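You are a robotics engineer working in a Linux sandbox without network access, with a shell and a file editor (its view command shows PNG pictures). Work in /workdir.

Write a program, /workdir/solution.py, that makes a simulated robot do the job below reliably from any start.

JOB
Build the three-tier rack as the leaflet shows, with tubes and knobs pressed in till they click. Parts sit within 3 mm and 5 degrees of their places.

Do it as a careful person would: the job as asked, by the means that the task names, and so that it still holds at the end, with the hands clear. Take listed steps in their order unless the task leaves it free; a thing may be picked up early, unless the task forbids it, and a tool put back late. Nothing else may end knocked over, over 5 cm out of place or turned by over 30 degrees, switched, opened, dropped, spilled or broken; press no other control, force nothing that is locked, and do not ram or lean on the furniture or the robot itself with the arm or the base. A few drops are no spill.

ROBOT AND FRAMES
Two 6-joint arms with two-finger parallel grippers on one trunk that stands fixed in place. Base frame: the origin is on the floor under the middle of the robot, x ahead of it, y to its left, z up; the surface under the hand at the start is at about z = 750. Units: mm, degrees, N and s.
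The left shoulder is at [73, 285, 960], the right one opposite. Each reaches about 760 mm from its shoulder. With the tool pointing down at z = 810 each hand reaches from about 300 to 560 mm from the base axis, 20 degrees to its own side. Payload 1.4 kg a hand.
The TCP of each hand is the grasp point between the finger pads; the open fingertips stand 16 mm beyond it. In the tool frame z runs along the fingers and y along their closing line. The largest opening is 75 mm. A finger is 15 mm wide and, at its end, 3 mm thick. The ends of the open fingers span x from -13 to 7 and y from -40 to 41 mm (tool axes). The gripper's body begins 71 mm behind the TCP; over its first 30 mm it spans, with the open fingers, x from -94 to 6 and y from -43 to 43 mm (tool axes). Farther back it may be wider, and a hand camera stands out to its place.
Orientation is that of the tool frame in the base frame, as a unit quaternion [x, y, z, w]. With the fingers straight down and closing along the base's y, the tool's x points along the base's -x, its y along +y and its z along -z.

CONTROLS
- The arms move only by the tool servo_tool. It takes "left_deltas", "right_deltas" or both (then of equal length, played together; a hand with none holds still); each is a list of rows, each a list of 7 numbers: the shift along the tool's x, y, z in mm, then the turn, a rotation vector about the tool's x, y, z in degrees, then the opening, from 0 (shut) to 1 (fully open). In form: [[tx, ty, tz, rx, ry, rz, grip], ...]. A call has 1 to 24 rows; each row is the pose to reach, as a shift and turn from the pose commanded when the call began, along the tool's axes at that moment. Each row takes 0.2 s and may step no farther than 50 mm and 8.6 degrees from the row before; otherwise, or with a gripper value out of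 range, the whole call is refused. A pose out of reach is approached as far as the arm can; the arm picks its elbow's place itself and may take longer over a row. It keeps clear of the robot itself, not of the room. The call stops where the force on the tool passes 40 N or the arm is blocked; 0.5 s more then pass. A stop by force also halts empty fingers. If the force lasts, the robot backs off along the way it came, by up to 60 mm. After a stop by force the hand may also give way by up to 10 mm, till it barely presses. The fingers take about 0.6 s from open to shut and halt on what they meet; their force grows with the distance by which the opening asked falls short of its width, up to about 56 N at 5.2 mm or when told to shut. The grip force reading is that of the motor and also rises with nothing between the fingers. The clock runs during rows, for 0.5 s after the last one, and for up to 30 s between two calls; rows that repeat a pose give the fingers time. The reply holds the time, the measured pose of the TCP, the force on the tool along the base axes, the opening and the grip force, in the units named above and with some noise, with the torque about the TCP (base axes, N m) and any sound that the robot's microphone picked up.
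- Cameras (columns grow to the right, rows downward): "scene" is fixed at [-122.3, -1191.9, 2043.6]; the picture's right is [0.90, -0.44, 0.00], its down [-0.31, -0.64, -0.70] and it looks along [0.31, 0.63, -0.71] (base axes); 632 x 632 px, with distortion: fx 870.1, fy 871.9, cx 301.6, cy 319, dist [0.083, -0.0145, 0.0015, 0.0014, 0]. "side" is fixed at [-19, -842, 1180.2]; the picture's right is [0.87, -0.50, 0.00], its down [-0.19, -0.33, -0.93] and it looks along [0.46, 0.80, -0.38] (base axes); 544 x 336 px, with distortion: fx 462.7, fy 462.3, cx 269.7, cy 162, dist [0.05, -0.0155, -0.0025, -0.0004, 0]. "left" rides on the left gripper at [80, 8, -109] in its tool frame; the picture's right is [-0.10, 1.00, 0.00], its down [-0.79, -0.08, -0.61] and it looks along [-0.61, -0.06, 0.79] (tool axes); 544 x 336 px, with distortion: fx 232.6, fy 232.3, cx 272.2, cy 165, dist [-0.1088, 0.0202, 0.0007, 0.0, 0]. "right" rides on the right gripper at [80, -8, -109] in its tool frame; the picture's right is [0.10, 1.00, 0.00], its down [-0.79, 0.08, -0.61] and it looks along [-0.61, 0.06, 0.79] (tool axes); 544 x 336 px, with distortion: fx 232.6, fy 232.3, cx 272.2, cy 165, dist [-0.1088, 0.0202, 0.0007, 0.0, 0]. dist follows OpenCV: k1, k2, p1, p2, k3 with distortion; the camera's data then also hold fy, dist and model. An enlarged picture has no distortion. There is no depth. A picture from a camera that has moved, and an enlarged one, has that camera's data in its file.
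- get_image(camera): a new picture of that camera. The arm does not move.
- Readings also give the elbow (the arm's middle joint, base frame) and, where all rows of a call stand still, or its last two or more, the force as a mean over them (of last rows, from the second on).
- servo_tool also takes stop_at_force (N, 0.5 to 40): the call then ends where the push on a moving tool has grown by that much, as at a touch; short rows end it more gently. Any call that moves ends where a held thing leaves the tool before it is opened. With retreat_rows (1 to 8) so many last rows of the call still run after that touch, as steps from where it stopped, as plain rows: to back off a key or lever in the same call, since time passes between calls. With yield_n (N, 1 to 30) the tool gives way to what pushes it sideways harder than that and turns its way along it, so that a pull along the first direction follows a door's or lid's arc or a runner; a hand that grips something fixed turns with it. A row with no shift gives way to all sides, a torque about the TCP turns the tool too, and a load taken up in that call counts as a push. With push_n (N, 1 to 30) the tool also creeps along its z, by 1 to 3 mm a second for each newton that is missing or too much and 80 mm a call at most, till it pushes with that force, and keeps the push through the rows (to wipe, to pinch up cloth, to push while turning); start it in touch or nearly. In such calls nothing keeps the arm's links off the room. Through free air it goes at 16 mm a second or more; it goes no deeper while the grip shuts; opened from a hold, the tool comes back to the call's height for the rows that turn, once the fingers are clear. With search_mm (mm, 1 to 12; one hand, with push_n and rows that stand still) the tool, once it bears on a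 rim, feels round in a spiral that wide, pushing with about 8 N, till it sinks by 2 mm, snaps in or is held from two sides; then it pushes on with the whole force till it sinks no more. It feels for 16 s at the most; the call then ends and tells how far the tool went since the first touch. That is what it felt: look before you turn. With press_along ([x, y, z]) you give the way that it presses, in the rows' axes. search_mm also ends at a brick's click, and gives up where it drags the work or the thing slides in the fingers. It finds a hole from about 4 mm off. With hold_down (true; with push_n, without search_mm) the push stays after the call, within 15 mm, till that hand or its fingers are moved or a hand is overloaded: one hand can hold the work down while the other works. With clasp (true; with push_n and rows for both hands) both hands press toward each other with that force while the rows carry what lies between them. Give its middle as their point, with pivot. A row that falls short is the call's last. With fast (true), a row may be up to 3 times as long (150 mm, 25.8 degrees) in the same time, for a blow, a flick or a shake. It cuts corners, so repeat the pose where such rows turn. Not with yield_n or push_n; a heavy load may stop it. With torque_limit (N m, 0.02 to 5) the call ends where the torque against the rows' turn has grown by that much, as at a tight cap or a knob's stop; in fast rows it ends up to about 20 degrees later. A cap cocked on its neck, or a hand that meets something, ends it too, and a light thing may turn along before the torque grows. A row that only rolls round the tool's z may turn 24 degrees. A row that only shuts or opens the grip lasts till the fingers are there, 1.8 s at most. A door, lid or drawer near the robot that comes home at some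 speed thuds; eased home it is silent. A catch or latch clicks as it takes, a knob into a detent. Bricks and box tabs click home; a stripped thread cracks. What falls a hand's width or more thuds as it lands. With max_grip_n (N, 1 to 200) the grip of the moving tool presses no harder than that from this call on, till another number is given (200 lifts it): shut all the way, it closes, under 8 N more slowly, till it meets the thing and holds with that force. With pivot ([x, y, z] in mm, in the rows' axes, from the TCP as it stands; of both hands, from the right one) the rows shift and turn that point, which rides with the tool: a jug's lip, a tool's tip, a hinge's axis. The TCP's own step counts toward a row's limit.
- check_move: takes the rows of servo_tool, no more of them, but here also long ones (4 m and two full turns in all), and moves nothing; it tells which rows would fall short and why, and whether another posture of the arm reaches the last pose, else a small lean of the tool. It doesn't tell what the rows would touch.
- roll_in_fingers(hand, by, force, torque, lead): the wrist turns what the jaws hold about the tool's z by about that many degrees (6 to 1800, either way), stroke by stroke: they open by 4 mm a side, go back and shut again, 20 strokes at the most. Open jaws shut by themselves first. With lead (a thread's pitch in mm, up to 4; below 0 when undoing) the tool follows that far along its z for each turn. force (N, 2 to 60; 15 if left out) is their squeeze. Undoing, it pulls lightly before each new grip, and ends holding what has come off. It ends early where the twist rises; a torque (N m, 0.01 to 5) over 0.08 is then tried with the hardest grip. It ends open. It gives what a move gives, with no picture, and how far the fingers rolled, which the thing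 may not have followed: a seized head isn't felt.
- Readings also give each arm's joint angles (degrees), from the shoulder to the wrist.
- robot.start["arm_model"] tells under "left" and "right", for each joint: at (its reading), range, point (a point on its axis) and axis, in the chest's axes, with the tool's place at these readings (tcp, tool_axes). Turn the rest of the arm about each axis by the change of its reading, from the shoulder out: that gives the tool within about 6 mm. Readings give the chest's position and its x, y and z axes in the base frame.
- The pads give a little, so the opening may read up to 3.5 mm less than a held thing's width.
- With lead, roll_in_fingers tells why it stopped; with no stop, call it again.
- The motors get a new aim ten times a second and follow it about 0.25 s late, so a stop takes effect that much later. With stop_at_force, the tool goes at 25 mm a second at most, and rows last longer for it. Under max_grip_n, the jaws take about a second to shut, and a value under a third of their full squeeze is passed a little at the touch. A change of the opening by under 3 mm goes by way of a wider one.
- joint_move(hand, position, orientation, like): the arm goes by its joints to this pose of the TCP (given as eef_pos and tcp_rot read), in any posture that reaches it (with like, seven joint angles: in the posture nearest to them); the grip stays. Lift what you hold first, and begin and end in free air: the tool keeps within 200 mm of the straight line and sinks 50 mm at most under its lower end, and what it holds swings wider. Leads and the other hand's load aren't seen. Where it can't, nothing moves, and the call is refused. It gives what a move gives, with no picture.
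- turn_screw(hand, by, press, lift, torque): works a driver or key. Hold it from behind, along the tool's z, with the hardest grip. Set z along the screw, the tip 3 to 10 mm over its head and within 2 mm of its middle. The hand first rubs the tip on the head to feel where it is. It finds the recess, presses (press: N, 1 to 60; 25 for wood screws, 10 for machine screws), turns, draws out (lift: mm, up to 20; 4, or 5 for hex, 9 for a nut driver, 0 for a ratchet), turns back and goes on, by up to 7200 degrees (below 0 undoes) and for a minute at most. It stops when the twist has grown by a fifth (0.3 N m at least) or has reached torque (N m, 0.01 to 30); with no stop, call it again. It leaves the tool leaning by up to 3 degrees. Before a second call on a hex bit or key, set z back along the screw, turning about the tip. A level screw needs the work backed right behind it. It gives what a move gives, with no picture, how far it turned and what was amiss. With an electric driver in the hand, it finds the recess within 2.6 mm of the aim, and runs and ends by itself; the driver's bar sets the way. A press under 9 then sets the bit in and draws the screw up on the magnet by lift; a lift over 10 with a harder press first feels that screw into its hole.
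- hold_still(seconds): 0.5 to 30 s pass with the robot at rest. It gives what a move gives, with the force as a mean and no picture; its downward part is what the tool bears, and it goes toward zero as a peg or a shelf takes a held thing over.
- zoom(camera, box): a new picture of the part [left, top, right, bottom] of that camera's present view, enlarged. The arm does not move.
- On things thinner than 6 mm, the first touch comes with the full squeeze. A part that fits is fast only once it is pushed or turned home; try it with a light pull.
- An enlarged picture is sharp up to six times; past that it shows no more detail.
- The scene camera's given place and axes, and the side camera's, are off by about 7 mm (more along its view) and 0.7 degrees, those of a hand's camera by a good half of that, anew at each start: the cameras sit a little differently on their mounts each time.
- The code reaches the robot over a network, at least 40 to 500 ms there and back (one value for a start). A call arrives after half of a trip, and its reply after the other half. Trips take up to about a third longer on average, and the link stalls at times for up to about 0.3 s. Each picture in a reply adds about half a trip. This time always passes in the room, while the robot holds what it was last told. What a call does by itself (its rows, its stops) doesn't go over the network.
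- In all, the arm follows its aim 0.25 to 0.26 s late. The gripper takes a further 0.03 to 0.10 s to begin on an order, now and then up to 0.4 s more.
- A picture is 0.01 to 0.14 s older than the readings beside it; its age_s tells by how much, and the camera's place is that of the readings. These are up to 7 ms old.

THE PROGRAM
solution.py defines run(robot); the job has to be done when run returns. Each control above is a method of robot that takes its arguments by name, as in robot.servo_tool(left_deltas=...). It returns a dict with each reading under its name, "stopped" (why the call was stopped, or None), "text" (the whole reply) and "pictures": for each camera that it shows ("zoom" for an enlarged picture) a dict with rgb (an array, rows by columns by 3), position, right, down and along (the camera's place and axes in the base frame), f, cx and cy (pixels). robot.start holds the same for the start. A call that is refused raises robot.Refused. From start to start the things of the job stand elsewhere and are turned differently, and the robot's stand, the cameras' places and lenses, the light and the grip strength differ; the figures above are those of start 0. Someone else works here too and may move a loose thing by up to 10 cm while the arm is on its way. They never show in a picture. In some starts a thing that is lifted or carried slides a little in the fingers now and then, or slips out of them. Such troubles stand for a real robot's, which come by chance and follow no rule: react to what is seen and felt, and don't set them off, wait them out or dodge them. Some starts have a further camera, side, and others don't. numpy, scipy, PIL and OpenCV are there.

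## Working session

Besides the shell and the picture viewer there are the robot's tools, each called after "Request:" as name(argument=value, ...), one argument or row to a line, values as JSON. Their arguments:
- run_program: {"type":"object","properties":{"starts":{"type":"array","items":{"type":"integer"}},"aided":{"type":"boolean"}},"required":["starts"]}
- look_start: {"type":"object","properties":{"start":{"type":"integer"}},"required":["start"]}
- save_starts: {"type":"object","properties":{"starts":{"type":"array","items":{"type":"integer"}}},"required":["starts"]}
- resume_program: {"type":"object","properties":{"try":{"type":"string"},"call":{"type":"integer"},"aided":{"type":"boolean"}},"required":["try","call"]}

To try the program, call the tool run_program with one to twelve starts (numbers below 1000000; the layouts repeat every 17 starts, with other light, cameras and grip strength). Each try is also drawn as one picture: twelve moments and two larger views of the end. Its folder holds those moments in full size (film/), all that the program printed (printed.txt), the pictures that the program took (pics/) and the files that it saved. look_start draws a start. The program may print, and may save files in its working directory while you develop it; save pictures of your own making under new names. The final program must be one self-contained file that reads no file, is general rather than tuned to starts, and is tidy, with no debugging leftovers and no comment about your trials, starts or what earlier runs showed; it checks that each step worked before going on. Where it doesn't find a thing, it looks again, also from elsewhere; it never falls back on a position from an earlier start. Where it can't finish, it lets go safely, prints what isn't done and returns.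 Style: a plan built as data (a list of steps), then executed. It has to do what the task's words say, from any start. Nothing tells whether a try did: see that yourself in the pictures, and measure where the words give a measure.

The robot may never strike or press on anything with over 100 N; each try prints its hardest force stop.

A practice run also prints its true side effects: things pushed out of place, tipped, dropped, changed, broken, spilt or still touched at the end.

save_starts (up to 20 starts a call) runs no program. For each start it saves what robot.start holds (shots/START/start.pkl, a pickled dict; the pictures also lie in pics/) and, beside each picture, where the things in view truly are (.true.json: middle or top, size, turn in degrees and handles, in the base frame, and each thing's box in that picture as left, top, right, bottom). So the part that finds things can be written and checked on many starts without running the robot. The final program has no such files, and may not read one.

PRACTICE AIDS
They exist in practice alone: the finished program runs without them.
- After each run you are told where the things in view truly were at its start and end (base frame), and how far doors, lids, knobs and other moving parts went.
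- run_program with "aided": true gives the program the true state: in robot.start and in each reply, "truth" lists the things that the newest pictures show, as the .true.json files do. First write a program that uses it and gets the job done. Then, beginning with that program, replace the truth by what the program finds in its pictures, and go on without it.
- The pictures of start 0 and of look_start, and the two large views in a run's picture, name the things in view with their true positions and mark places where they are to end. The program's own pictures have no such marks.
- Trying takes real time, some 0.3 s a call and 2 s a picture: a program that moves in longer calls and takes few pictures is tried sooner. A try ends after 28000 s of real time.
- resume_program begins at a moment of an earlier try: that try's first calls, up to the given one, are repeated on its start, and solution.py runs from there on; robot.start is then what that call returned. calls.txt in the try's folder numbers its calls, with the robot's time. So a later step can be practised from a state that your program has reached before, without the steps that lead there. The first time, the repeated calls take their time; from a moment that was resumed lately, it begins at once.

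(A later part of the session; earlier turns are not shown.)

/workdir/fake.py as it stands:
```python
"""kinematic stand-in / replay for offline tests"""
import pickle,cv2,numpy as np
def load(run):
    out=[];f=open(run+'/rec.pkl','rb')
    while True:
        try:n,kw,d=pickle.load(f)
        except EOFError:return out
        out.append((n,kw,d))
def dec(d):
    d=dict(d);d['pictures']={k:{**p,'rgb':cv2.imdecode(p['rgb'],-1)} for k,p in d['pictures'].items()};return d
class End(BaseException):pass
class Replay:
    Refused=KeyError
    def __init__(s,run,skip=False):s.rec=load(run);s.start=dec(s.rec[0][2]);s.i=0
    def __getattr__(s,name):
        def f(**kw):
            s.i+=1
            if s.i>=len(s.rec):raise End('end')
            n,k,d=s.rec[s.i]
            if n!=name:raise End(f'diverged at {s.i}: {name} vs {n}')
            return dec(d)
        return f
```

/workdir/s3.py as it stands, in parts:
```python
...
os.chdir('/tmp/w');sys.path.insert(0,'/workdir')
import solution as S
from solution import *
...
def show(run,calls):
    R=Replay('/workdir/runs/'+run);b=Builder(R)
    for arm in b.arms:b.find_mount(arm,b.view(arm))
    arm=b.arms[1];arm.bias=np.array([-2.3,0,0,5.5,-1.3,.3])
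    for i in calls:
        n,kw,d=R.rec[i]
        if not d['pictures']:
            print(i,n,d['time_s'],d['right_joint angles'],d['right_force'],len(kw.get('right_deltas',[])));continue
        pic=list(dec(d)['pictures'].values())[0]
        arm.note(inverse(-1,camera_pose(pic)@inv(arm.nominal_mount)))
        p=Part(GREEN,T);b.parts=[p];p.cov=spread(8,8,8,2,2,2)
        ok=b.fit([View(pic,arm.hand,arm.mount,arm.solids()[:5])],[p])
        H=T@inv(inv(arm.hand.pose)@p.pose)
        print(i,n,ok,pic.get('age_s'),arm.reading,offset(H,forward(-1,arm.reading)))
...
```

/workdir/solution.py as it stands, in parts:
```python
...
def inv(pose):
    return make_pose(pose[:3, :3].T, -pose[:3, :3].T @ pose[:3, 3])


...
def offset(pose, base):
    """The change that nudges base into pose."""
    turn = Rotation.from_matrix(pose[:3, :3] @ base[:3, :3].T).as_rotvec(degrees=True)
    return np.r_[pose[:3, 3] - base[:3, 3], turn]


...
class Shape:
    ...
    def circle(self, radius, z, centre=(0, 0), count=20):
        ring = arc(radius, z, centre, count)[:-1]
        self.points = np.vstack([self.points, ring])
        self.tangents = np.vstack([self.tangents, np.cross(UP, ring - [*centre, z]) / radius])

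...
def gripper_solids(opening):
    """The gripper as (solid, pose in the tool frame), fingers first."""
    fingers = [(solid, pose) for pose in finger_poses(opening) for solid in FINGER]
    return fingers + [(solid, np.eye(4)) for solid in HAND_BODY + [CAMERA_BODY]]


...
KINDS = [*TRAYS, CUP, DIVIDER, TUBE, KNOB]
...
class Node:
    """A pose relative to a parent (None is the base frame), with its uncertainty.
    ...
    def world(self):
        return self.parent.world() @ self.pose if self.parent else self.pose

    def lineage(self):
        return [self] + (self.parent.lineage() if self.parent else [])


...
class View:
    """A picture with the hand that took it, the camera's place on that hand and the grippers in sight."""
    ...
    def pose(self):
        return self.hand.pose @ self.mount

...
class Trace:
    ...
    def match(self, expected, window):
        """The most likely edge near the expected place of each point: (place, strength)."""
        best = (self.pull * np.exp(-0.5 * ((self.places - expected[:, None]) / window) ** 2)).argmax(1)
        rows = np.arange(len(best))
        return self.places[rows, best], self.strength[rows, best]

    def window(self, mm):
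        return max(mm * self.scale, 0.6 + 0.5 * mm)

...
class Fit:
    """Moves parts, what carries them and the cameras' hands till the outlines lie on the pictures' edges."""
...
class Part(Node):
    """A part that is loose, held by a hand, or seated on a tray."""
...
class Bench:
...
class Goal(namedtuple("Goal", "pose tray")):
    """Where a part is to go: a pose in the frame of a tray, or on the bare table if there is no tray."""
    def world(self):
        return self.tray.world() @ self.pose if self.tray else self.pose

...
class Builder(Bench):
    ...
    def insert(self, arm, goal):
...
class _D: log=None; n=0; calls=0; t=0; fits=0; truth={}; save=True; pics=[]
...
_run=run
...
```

View /workdir/v/m.png

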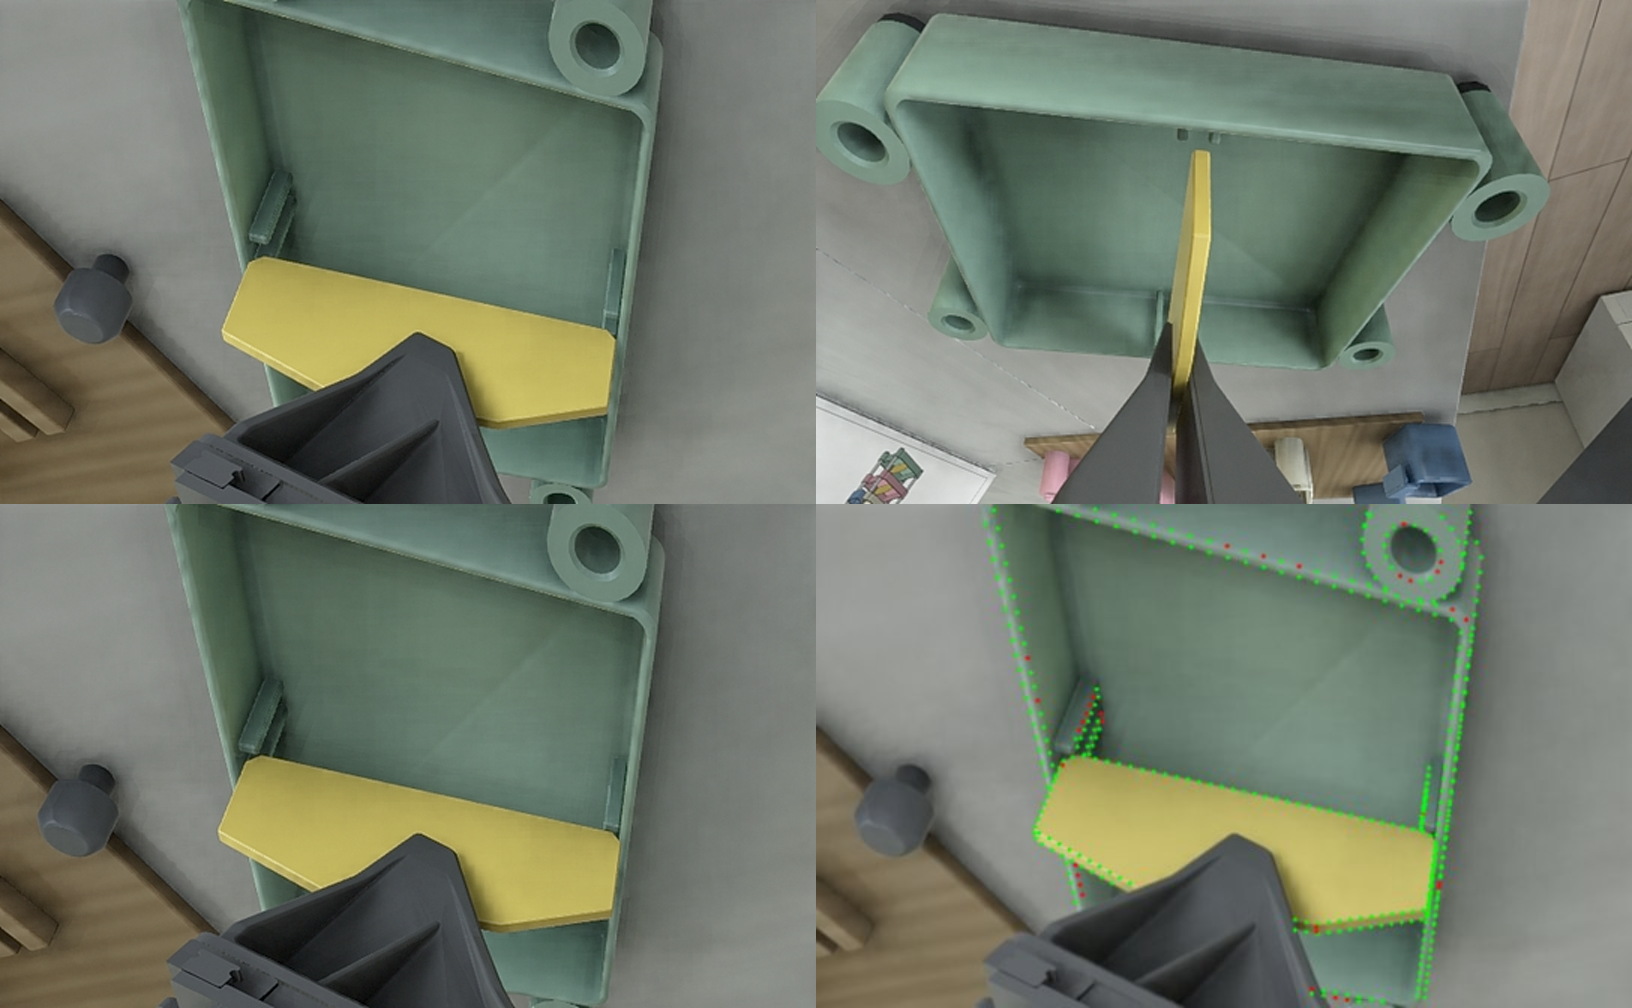

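```bash
cd /workdir && mkdir -p cases && cat > harvest.py <<'E'
"""harvest.py RUN : replay a run with its own solution.py and keep the inputs of every Bench.fit / zoomed discovery"""
import sys,os,importlib.util,pickle,io
os.makedirs('/tmp/w',exist_ok=True);os.chdir('/tmp/w');sys.path.insert(0,'/workdir')
from fake import *
run=sys.argv[1]
sp=importlib.util.spec_from_file_location('solution',f'/workdir/runs/{run}/solution.py');S=importlib.util.module_from_spec(sp);sys.modules['solution']=S;sp.loader.exec_module(S)
S._D.save=False;S._save=lambda *a:None
R=Replay('/workdir/runs/'+run);out=[]
ov=S.View.__init__
def vi(s,pic,*a,**k):ov(s,pic,*a,**k);s.call=R.i
S.View.__init__=vi
of=S.Bench.fit
def fit(b,views,*groups,helpers=()):
    nodes=list(dict.fromkeys([n for p in b.parts for n in p.lineage()]+[a.hand for a in b.arms]));ix=nodes.index
    c=dict(run=run,call=R.i,nodes=[dict(kind=getattr(getattr(n,'kind',None),'name',None),pose=n.pose,cov=n.cov,drift=n.drift,parent=n.parent and ix(n.parent),seat=None if not getattr(n,'seat',None) else n.seat.pose) for n in nodes],
      views=[dict(call=v.call,hand=ix(v.hand),mount=v.mount,cast=v.cast,arm=[a.hand for a in b.arms].index(v.hand)) for v in views],hands=[(ix(a.hand),a.opening) for a in b.arms],
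      groups=[[ix(p) for p in g] for g in groups],helpers=[ix(p) for p in helpers])
    c['ok']=r=of(b,views,*groups,helpers=helpers);c['after']=[n.pose for n in nodes];out.append(c);return r
S.Bench.fit=fit
try:S._run(R)
except BaseException as e:print(run,repr(e),R.i,len(R.rec))
pickle.dump(out,open(f'/workdir/cases/{run}.pkl','wb'));print(len(out))
E
cat > cs.py <<'E'
import sys,os,pickle,functools
os.chdir('/tmp/w');sys.path.insert(0,'/workdir')
import solution as S
from solution import *
from fake import *
S._D.save=False;S.L=lambda *a:None;Fit.__init__=S._Fit
K={k.name:k for k in KINDS}
@functools.lru_cache(2)
def rec(run):return load('/workdir/runs/'+run)
def cases(run):return pickle.load(open(f'/workdir/cases/{run}.pkl','rb'))
def build(c):
    ns=[Part(K[n['kind']],n['pose']) if n['kind'] else Node(n['pose'],None) for n in c['nodes']]
    for o,n in zip(ns,c['nodes']):
        o.cov,o.drift,o.parent=n['cov'],n['drift'],None if n['parent'] is None else ns[n['parent']]
        if n['seat'] is not None:o.seat=Goal(n['seat'],o.parent)
    b=Bench.__new__(Bench);b.parts=[n for n in ns if isinstance(n,Part)]
    sol=[[(s,ns[h].pose@p) for s,p in gripper_solids(o)] for h,o in c['hands']]
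    views=[]
    for v in c['views']:
        pic=list(dec(rec(c['run'])[v['call']][2])['pictures'].values())[0]
        views.append(View(pic,ns[v['hand']],v['mount'],sol[v['arm']][:5]+sol[1-v['arm']],v['cast']));views[-1].rgb=pic['rgb']
    return b,views,[[ns[i] for i in g] for g in c['groups']],[ns[i] for i in c['helpers']],ns
def big(f,name,k=3,crop=None,which=None):
    ims=[]
    for j,v in enumerate(f.views):
        if which is not None and j!=which:continue
        im=cv2.resize((255*(v.rgb[:,:,::-1]/255)**.65).astype(np.uint8),None,fx=k,fy=k,interpolation=cv2.INTER_CUBIC)
        for t in f.traces:
            if t.view is v:
                e=t.rows@f.step;w=t.window(.6);pl,st=t.match(e,w/2)
                for u,ok in zip(t.pixels+t.normals*e[:,None],(abs(pl-e)<w)&(st>.4)):cv2.circle(im,tuple(np.round(((u+.5)*k-.5)*16).astype(int)),20,(0,120,0) if ok else (0,0,255),-1,cv2.LINE_AA,4)
        if crop:im=im[crop[1]*k:crop[3]*k,crop[0]*k:crop[2]*k]
        ims.append(im)
    cv2.imwrite('/workdir/v/'+name,np.vstack(ims))
E
(python3 harvest.py 014_start5; python3 harvest.py 014_start2; python3 harvest.py 014_start1) & (python3 harvest.py 014_start0; python3 harvest.py 014_start12); wait
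cat > s4.py <<'E'
from cs import *
c=[c for c in cases('014_start5') if c['call']==176][0]
b,views,g,h,ns=build(c)
f=Fit(views,[*g[0],*g[1]],b.parts);print(offset(inv(g[1][0].world())@g[0][0].world(),np.eye(4)))
big(f,'m.png',3,which=1)
E
python3 s4.py
```

```text
014_start0 AttributeError("type object '_D' has no attribute 'stop'") 131 565
15
014_start5 AttributeError("type object '_D' has no attribute 'stop'") 101 742
12
Calibrating again: the views of the green tray disagree
Calibrating again: the views of the green tray disagree
Calibrating again: the views of the green tray disagree
014_start2 Trouble('the arms could not be calibrated') 80 81
26
014_start12 AttributeError("type object '_D' has no attribute 'stop'") 107 486
15
014_start1 AttributeError("type object '_D' has no attribute 'stop'") 121 404
18Traceback (most recent call last):
  File "/workdir/s4.py", line 2, in <module>
    c=[c for c in cases('014_start5') if c['call']==176][0]
      ~~~~~~~~~~~~~~~~~~~~~~~~~~~~~~~~~~~~~~~~~~~~~~~~~~^^^
IndexError: list index out of range
```

View /workdir/v/m.png

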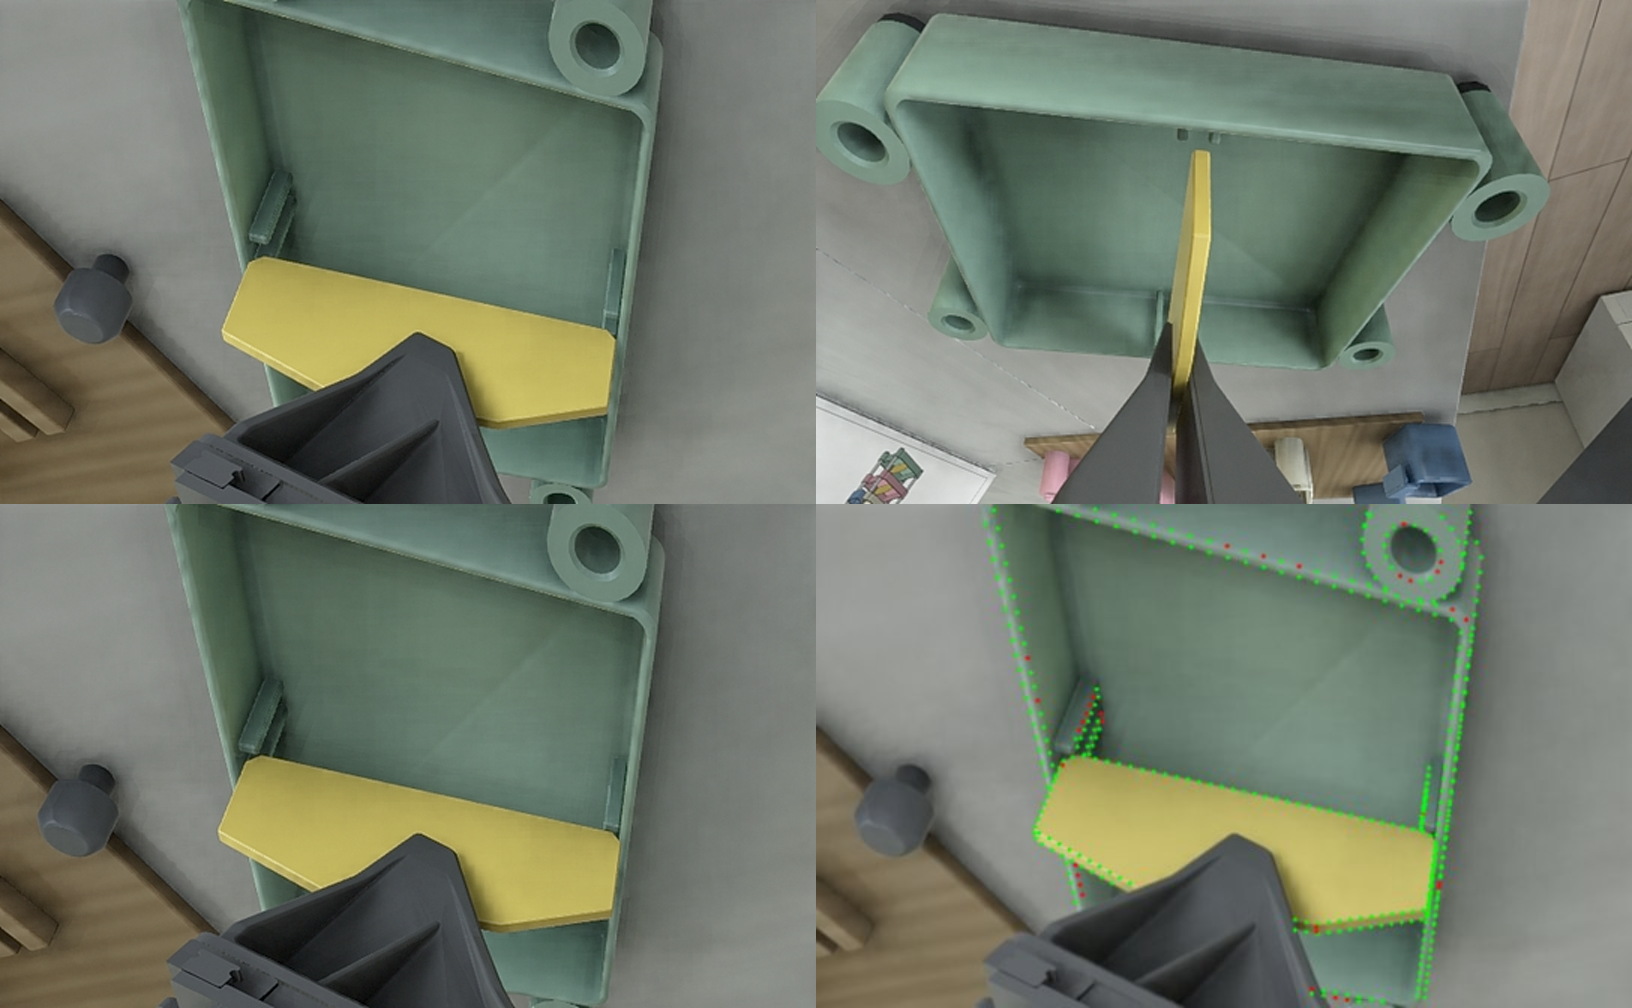

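```bash
cd /workdir && echo "stop=99" > dev.cfg && ls && wc -l src/* && cat build.sh && cat src/a_head.py src/b_frames.py src/c_shapes.py
```

```text
__pycache__
an1.py
an2.py
an3.py
armerr.pkl
build.sh
c1.py
c2.py
c3.py
c4.py
c5.py
c6.py
cal1.py
cal2.py
cal3.py
cal4.py
cases
cov1.py
cs.py
dev.cfg
e1.py
e2.py
e3.py
e4.py
e5.py
ed.py
fake.py
geo.py
harvest.py
kin.py
kin0.py
log.txt
mk.sh
mont.py
pics
q1.py
q2.py
rp.py
runs
s1.py
s2.py
s3.py
s4.py
shapes0.py
shots
solution.py
src
start0
t1.py
tr.py
v
x1.py
xlib.py
    25 src/a_head.py
   123 src/b_frames.py
   212 src/c_shapes.py
    99 src/c_tkinds.py
   380 src/d_vision.py
   216 src/e_arm.py
   115 src/f_room.py
   328 src/g_bench.py
   158 src/h_plan.py
   325 src/i_job.py
   123 src/z_dev.py
  2104 total
#!/bin/bash
# build.sh [final]
cd /workdir
if [ "$1" = final ]; then cat src/[a-y]_*.py > solution.py; else cat src/*.py > solution.py; fi
python3 -m py_compile solution.py
"""Build the three-tier rack of the leaflet with two soft arms.

The hand cameras find the parts by fitting their known outlines to the pictures.
One hand carries a part while both cameras watch it being lined up with its seat.
Lengths are in mm, angles in degrees, forces in N; a pose is a 4 x 4 matrix.
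"""
import itertools
import math
from collections import namedtuple

import cv2
import numpy as np
from scipy.optimize import least_squares
from scipy.spatial import ConvexHull, KDTree
from scipy.spatial.transform import Rotation

TABLE = 750.0
RAD = math.pi / 180
UP = np.array([0.0, 0.0, 1.0])


class Trouble(Exception):
    """Something did not work out; the step that met it looks again and starts over."""


# ---------------------------------------------------------------- poses

def move(x=0.0, y=0.0, z=0.0):
    return np.array([[1, 0, 0, x], [0, 1, 0, y], [0, 0, 1, z], [0, 0, 0, 1.0]])


def rx(angle):
    c, s = math.cos(angle * RAD), math.sin(angle * RAD)
    return np.array([[1, 0, 0, 0], [0, c, -s, 0], [0, s, c, 0], [0, 0, 0, 1]])


def ry(angle):
    c, s = math.cos(angle * RAD), math.sin(angle * RAD)
    return np.array([[c, 0, s, 0], [0, 1, 0, 0], [-s, 0, c, 0], [0, 0, 0, 1]])


def rz(angle):
    c, s = math.cos(angle * RAD), math.sin(angle * RAD)
    return np.array([[c, -s, 0, 0], [s, c, 0, 0], [0, 0, 1, 0], [0, 0, 0, 1]])


def make_pose(axes, origin):
    pose = np.eye(4)
    pose[:3, :3], pose[:3, 3] = axes, origin
    return pose


def inv(pose):
    return make_pose(pose[:3, :3].T, -pose[:3, :3].T @ pose[:3, 3])


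def apply(pose, points):
    return np.asarray(points, float) @ pose[:3, :3].T + pose[:3, 3]


def nudge(pose, change):
    """Shift a pose by change[:3] and turn it about its own origin by the rotation vector change[3:]."""
    turn = cv2.Rodrigues(np.asarray(change[3:], float) * RAD)[0]
    return make_pose(turn @ pose[:3, :3], pose[:3, 3] + change[:3])


def offset(pose, base):
    """The change that nudges base into pose."""
    turn = Rotation.from_matrix(pose[:3, :3] @ base[:3, :3].T).as_rotvec(degrees=True)
    return np.r_[pose[:3, 3] - base[:3, 3], turn]


def norm(vector):
    return np.linalg.norm(vector, axis=-1)


def bearing(vector):
    return math.atan2(vector[1], vector[0]) / RAD


def angle_between(a, b):
    return math.acos(np.clip(a @ b / (norm(a) * norm(b)), -1, 1)) / RAD


def spread(*sigmas):
    return np.diag(np.square(np.array(sigmas, float)))


def pointing(heading, lean):
    """Tool axes with the fingers down, leaning towards the heading and closing across it."""
    return rz(heading) @ ry(180 - lean)


# ---------------------------------------------------------------- kinematics

JOINT_LOW = np.array([-148, -88, 30, -88, 2, -118.0])
JOINT_HIGH = np.array([148, 118, 160, 88, 178, 118.0])
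UPPER_ARM, FOREARM, FOREARM_BEND = 264.0, math.hypot(60, 245), math.atan2(60, 245)
WRIST_TO_TOOL = move(44, 0, 166.3)


def arm_base(side):
    """side is +1 for the left arm and -1 for the right one."""
    return np.array([60.0, 300.0 * side, 960.0])


def chain(side, q):
    """The frames of the six joints, and last that of the tool."""
    links = (move(*arm_base(side)) @ rz(-side * q[0]), move(x=20) @ ry(q[1]), move(z=UPPER_ARM) @ ry(q[2]),
             move(-60, 0, 245) @ ry(q[3]), move(z=74) @ rx(-side * q[4]), ry(q[5]), rx(90 * side) @ WRIST_TO_TOOL)
    return list(itertools.accumulate(links, np.matmul))


def forward(side, q):
    return chain(side, q)[-1]


def jacobian(side, q):
    """How the tool shifts (mm) and turns (degrees) for each degree of each joint."""
    f = chain(side, q)
    axes = np.array([-side * f[0][:3, 2], f[1][:3, 1], f[2][:3, 1], f[3][:3, 1], -side * f[4][:3, 0], f[5][:3, 1]])
    levers = f[6][:3, 3] - np.array([joint[:3, 3] for joint in f[:6]])
    return np.vstack([np.cross(axes, levers).T * RAD, axes.T])


def inverse(side, pose):
    """The joint angles for a tool pose, or None where it is too far away."""
    x, y, z = pose[:3, 3] - pose[:3, :3] @ WRIST_TO_TOOL[:3, 3] - arm_base(side)
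    heading = math.atan2(y, x)
    local = rz(-heading / RAD) @ pose
    lean = math.atan2(local[0, 2], local[2, 2]) % math.tau
    out, up = math.hypot(x, y) - 20 - 74 * math.sin(lean), z - 74 * math.cos(lean)
    cosine = (out ** 2 + up ** 2 - UPPER_ARM ** 2 - FOREARM ** 2) / (2 * UPPER_ARM * FOREARM)
    if abs(cosine) > 1:
        return None
    bend = math.acos(cosine)
    shoulder = math.atan2(out, up) - math.atan2(FOREARM * math.sin(bend), UPPER_ARM + FOREARM * cosine)
    elbow = bend + FOREARM_BEND
    swing = math.acos(min(1.0, max(-1.0, -side * local[1, 2])))
    roll = math.atan2(-side * local[1, 0], local[1, 1])
    return np.array([-side * heading, shoulder, elbow, lean - shoulder - elbow, swing, roll]) / RAD


def joint_room(q):
    """Degrees left to the nearest end of a joint's range."""
    return -90.0 if q is None else min((q - JOINT_LOW).min(), (JOINT_HIGH - q).min())


# ---------------------------------------------------------------- shapes of the parts and of the gripper

class Solid:
    """A convex body, kept as corners and as a fixed number of bounding planes."""
    PLANES = 16

    def __init__(self, corners):
        self.corners = np.array(corners, float)
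        planes = np.unique(ConvexHull(self.corners).equations.round(4), axis=0)
        self.planes = planes[np.arange(self.PLANES) % len(planes)]
        self.middle = self.corners.mean(0)
        self.radius = norm(self.corners - self.middle).max()


def box(xs, ys, zs):
    return list(itertools.product(xs, ys, zs))


def arc(radius, z, centre=(0, 0), count=12, start=0, sweep=360):
    a = np.linspace(start, start + sweep, count + 1) * RAD
    return np.c_[centre[0] + radius * np.cos(a), centre[1] + radius * np.sin(a), np.full(count + 1, float(z))]


def rounded_rectangle(half_x, half_y, radius, z):
    corners = [arc(radius, z, (sx * (half_x - radius), sy * (half_y - radius)), 4, 90 * i, 90)
               for i, (sx, sy) in enumerate(((1, 1), (-1, 1), (-1, -1), (1, -1)))]
    return np.vstack(corners + [corners[0][:1]])


class Shape:
    """Sharp edges, round sides whose outline depends on the viewpoint, and solids that hide and collide."""

    def __init__(self, spacing):
        self.spacing = spacing
        self.points, self.tangents = np.zeros((0, 3)), np.zeros((0, 3))
        self.sides, self.solids = [], []

    def line(self, corners, spacing=None):
        corners = np.array(corners, float)
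        legs = np.diff(corners, axis=0)
        ends = np.r_[0, np.cumsum(norm(legs))]
        count = max(1, round(ends[-1] / (spacing or self.spacing)))
        along = (np.arange(count) + 0.5) * ends[-1] / count
        leg = np.searchsorted(ends, along) - 1
        tangents = legs[leg] / norm(legs[leg])[:, None]
        self.points = np.vstack([self.points, corners[leg] + tangents * (along - ends[leg])[:, None]])
        self.tangents = np.vstack([self.tangents, tangents])

    def circle(self, radius, z, centre=(0, 0), count=20):
        ring = arc(radius, z, centre, count)[:-1]
        self.points = np.vstack([self.points, ring])
        self.tangents = np.vstack([self.tangents, np.cross(UP, ring - [*centre, z]) / radius])

    def round_side(self, centre, low, high, count, quadrant=None):
        """low and high are (radius, z); with a quadrant it is only the rounded corner of a box."""
        self.sides.append((np.array(centre, float), low, high, count, quadrant))
        if quadrant is None:
            self.solid(np.vstack([arc(*low, centre)[:-1], arc(*high, centre)[:-1]]))

    def solid(self, corners):
        self.solids.append(Solid(corners))

    def walls(self, half_x, half_y, thickness, bottom, top):
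        for s in (1, -1):
            self.solid(box((s * (half_x - thickness), s * half_x), (3.5 - half_y, half_y - 3.5), (bottom, top)))
            self.solid(box((3.5 - half_x, half_x - 3.5), (s * (half_y - thickness), s * half_y), (bottom, top)))
        self.solid(box((2 - half_x, half_x - 2), (2 - half_y, half_y - 2), (bottom, bottom + 3)))

    def edges(self, eye):
        """Points on all edges as they run for this eye, hidden or not, and their tangents."""
        points, tangents = [self.points], [self.tangents]
        for centre, (r0, z0), (r1, z1), count, quadrant in self.sides:
            towards = eye[:2] - centre
            cosine = (r0 + (r1 - r0) * (eye[2] - z0) / (z1 - z0)) / norm(towards)
            for sign in (1, -1) if abs(cosine) < 1 else ():
                a = math.atan2(towards[1], towards[0]) + sign * math.acos(cosine)
                out = np.array([math.cos(a), math.sin(a)])
                if quadrant is None or (out * quadrant).min() > 0:
                    start, run = np.r_[centre + r0 * out, z0], np.r_[(r1 - r0) * out, z1 - z0]
                    points.append(start + np.outer((np.arange(count) + 0.5) / count, run))
                    tangents.append(np.tile(run / norm(run), (count, 1)))
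        return np.vstack(points), np.vstack(tangents)

    def finish(self):
        """Derive the corners, some points inside (for colour) and a cloud of points all over (for collisions)."""
        self.corners = np.vstack([solid.corners for solid in self.solids])
        self.middle = (self.corners.min(0) + self.corners.max(0)) / 2
        self.radius = norm(self.corners - self.middle).max()
        self.bounds = Solid(box(*zip(self.corners.min(0), self.corners.max(0))))
        cloud, chance = [self.corners], np.random.default_rng(0)
        for solid in self.solids:
            count = round(ConvexHull(solid.corners).area / 120) + 1
            cloud.append(chance.dirichlet(np.full(len(solid.corners), 0.15), count) @ solid.corners)
        inside = self.middle + 0.85 * (np.vstack(cloud[1:]) - self.middle)
        self.inside = inside[np.linspace(0, len(inside) - 1, 30).astype(int)]
        cloud = np.vstack(cloud + [self.points])
        self.cloud = cloud[np.unique(np.round(cloud / 5), axis=0, return_index=True)[1]]
        return self


POSTS = [(85.5 * sx, 39.0 * sy) for sx in (1, -1) for sy in (1, -1)]
TRAY_HEIGHT, FOOT_HEIGHT, TUBE_LENGTH, PIN_LENGTH, STUB_LENGTH = 38.0, 8.0, 75.0, 12.0, 14.0


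def tray_shape(feet):
    """The origin is level with the tops of the posts; x is the long way."""
    shape = Shape(4)
    shape.line(rounded_rectangle(74.8, 54.8, 6.3, -0.45))
    shape.line(rounded_rectangle(72.2, 52.2, 3.7, -0.45))
    shape.line(rounded_rectangle(74.8, 54.8, 6.3, -36.7))
    shape.walls(74.8, 54.8, 2.6, -TRAY_HEIGHT, -0.45)
    for post in POSTS:
        shape.round_side(post, (11.5, -TRAY_HEIGHT), (11.5, 0), 8)
        shape.circle(11.5, 0, post, 24)
        shape.circle(11.5, -TRAY_HEIGHT, post, 16)
        shape.circle(6.5, 0, post, 16)
        if feet:
            shape.round_side(post, (10, -TRAY_HEIGHT - FOOT_HEIGHT), (10, -TRAY_HEIGHT), 1)
        sx, sy = np.sign(post)
        for x in (2.7 * sx, 5.3 * sx):
            shape.line([(x, 47.2 * sy, -32), (x, 47.2 * sy, -5.4)])
        shape.solid(box((2.7 * sx, 5.3 * sx), (47.2 * sy, 52.2 * sy), (-TRAY_HEIGHT, -3.4)))
    return shape.finish()


def stub(shape):
    shape.round_side((0, 0), (4.9, 1 - STUB_LENGTH), (4.9, 0), 6)
    shape.circle(4.9, 1 - STUB_LENGTH, count=16)


def tube_shape():
    """The origin is where the white body meets the stub below it."""
    shape = Shape(3)
    stub(shape)
    shape.round_side((0, 0), (7, 0), (7, TUBE_LENGTH), 24)
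    shape.circle(7, 0, count=24)
    shape.circle(7, TUBE_LENGTH, count=24)
    shape.round_side((0, 0), (4, TUBE_LENGTH), (4, TUBE_LENGTH + 9.8), 4)
    shape.round_side((0, 0), (4, TUBE_LENGTH + 9.8), (2.4, TUBE_LENGTH + PIN_LENGTH), 1)
    shape.circle(2.4, TUBE_LENGTH + PIN_LENGTH, count=8)
    return shape.finish()


def knob_shape():
    """The origin is where the head meets the stub below it."""
    shape = Shape(2)
    stub(shape)
    shape.round_side((0, 0), (9, 0), (9, 13.7), 8)
    shape.round_side((0, 0), (9, 13.7), (6.1, 18), 3)
    shape.circle(9, 0, count=24)
    shape.circle(6.1, 18, count=16)
    return shape.finish()


def divider_shape():
    """The origin is the middle of the flat lower edge; y is the long way."""
    shape = Shape(3)
    half = [(48.1, 0), (51, 4.2), (51, 32), (22, 46)]
    contour = half + [(-y, z) for y, z in half[::-1]]
    for x in (1.9, -1.9):
        shape.line([(x, y, z) for y, z in contour + contour[:1]])
    for y, z in contour:
        shape.line([(1.9, y, z), (-1.9, y, z)], 2)
    shape.solid([(x, y, z) for x in (1.9, -1.9) for y, z in contour])
    return shape.finish()


def cup_shape():
    """The origin is the middle of the bottom; the hook is on the side of +x."""
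    shape = Shape(2.5)
    shape.line(rounded_rectangle(20, 23, 4.6, 44.7))
    shape.line(rounded_rectangle(17.5, 20.5, 2.1, 44.7))
    shape.line(rounded_rectangle(20, 23, 4.6, 1.2))
    shape.walls(20, 23, 2.5, 0, 44.7)
    for sx, sy in itertools.product((1, -1), repeat=2):
        shape.round_side((15.4 * sx, 18.4 * sy), (4.6, 2), (4.6, 43.7), 14, (sx, sy))
    for y in (16, -16):
        shape.line([(17.4, y, 47.9), (28, y, 47.9), (28, y, 33.2), (25.3, y, 33.2), (25.3, y, 45.3), (20, y, 45.3)], 2)
    for x, z in ((17.4, 47.9), (28, 47.9), (28, 33.2)):
        shape.line([(x, -16, z), (x, 16, z)])
    shape.solid(box((17.4, 28), (-16, 16), (45.3, 47.9)))
    shape.solid(box((25.3, 28), (-16, 16), (33.2, 47.9)))
    return shape.finish()


FINGER = [Solid([(x, y, z) for x, z, thickness in corners for y in (0, thickness)]) for corners in (
    [(6.5, 12.8, 2.5), (-7, 15.6, 2.5), (-32, -16, 6.3), (7.7, -16, 6.3)],
    [(-32, -16, 6.3), (7.7, -16, 6.3), (-76, -64, 26), (8, -64, 26)])]
HAND_BODY = [Solid(box((-94, 7), (-45, 45), (-101, -62))), Solid(box((-85, -5), (-38, 38), (-205, -101))),
             Solid(box((-5, 95), (-20, 20), (-150, -125)))]
CAMERA_BODY = Solid(apply(move(92, 0, -124) @ ry(-38), box((-15, 15), (-23, 23), (-15, 15))))


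def finger_poses(opening):
    return [move(y=opening / 2), move(y=-opening / 2) @ np.diag([1.0, -1, 1, 1])]


def fingers_shape(opening):
    """The outline of the fingers as their own camera sees them."""
    shape = Shape(2)
    for pose in finger_poses(opening):
        shape.line(apply(pose, [(8, 21.5, -52.6), (7.7, 6.2, -15.6), (6.5, 2, 12.8), (6.5, 0, 12.8),
                                (-7, 0, 15.6), (-36.5, 0.75, -22)]))
    return shape


def gripper_solids(opening):
    """The gripper as (solid, pose in the tool frame), fingers first."""
    fingers = [(solid, pose) for pose in finger_poses(opening) for solid in FINGER]
    return fingers + [(solid, np.eye(4)) for solid in HAND_BODY + [CAMERA_BODY]]
```

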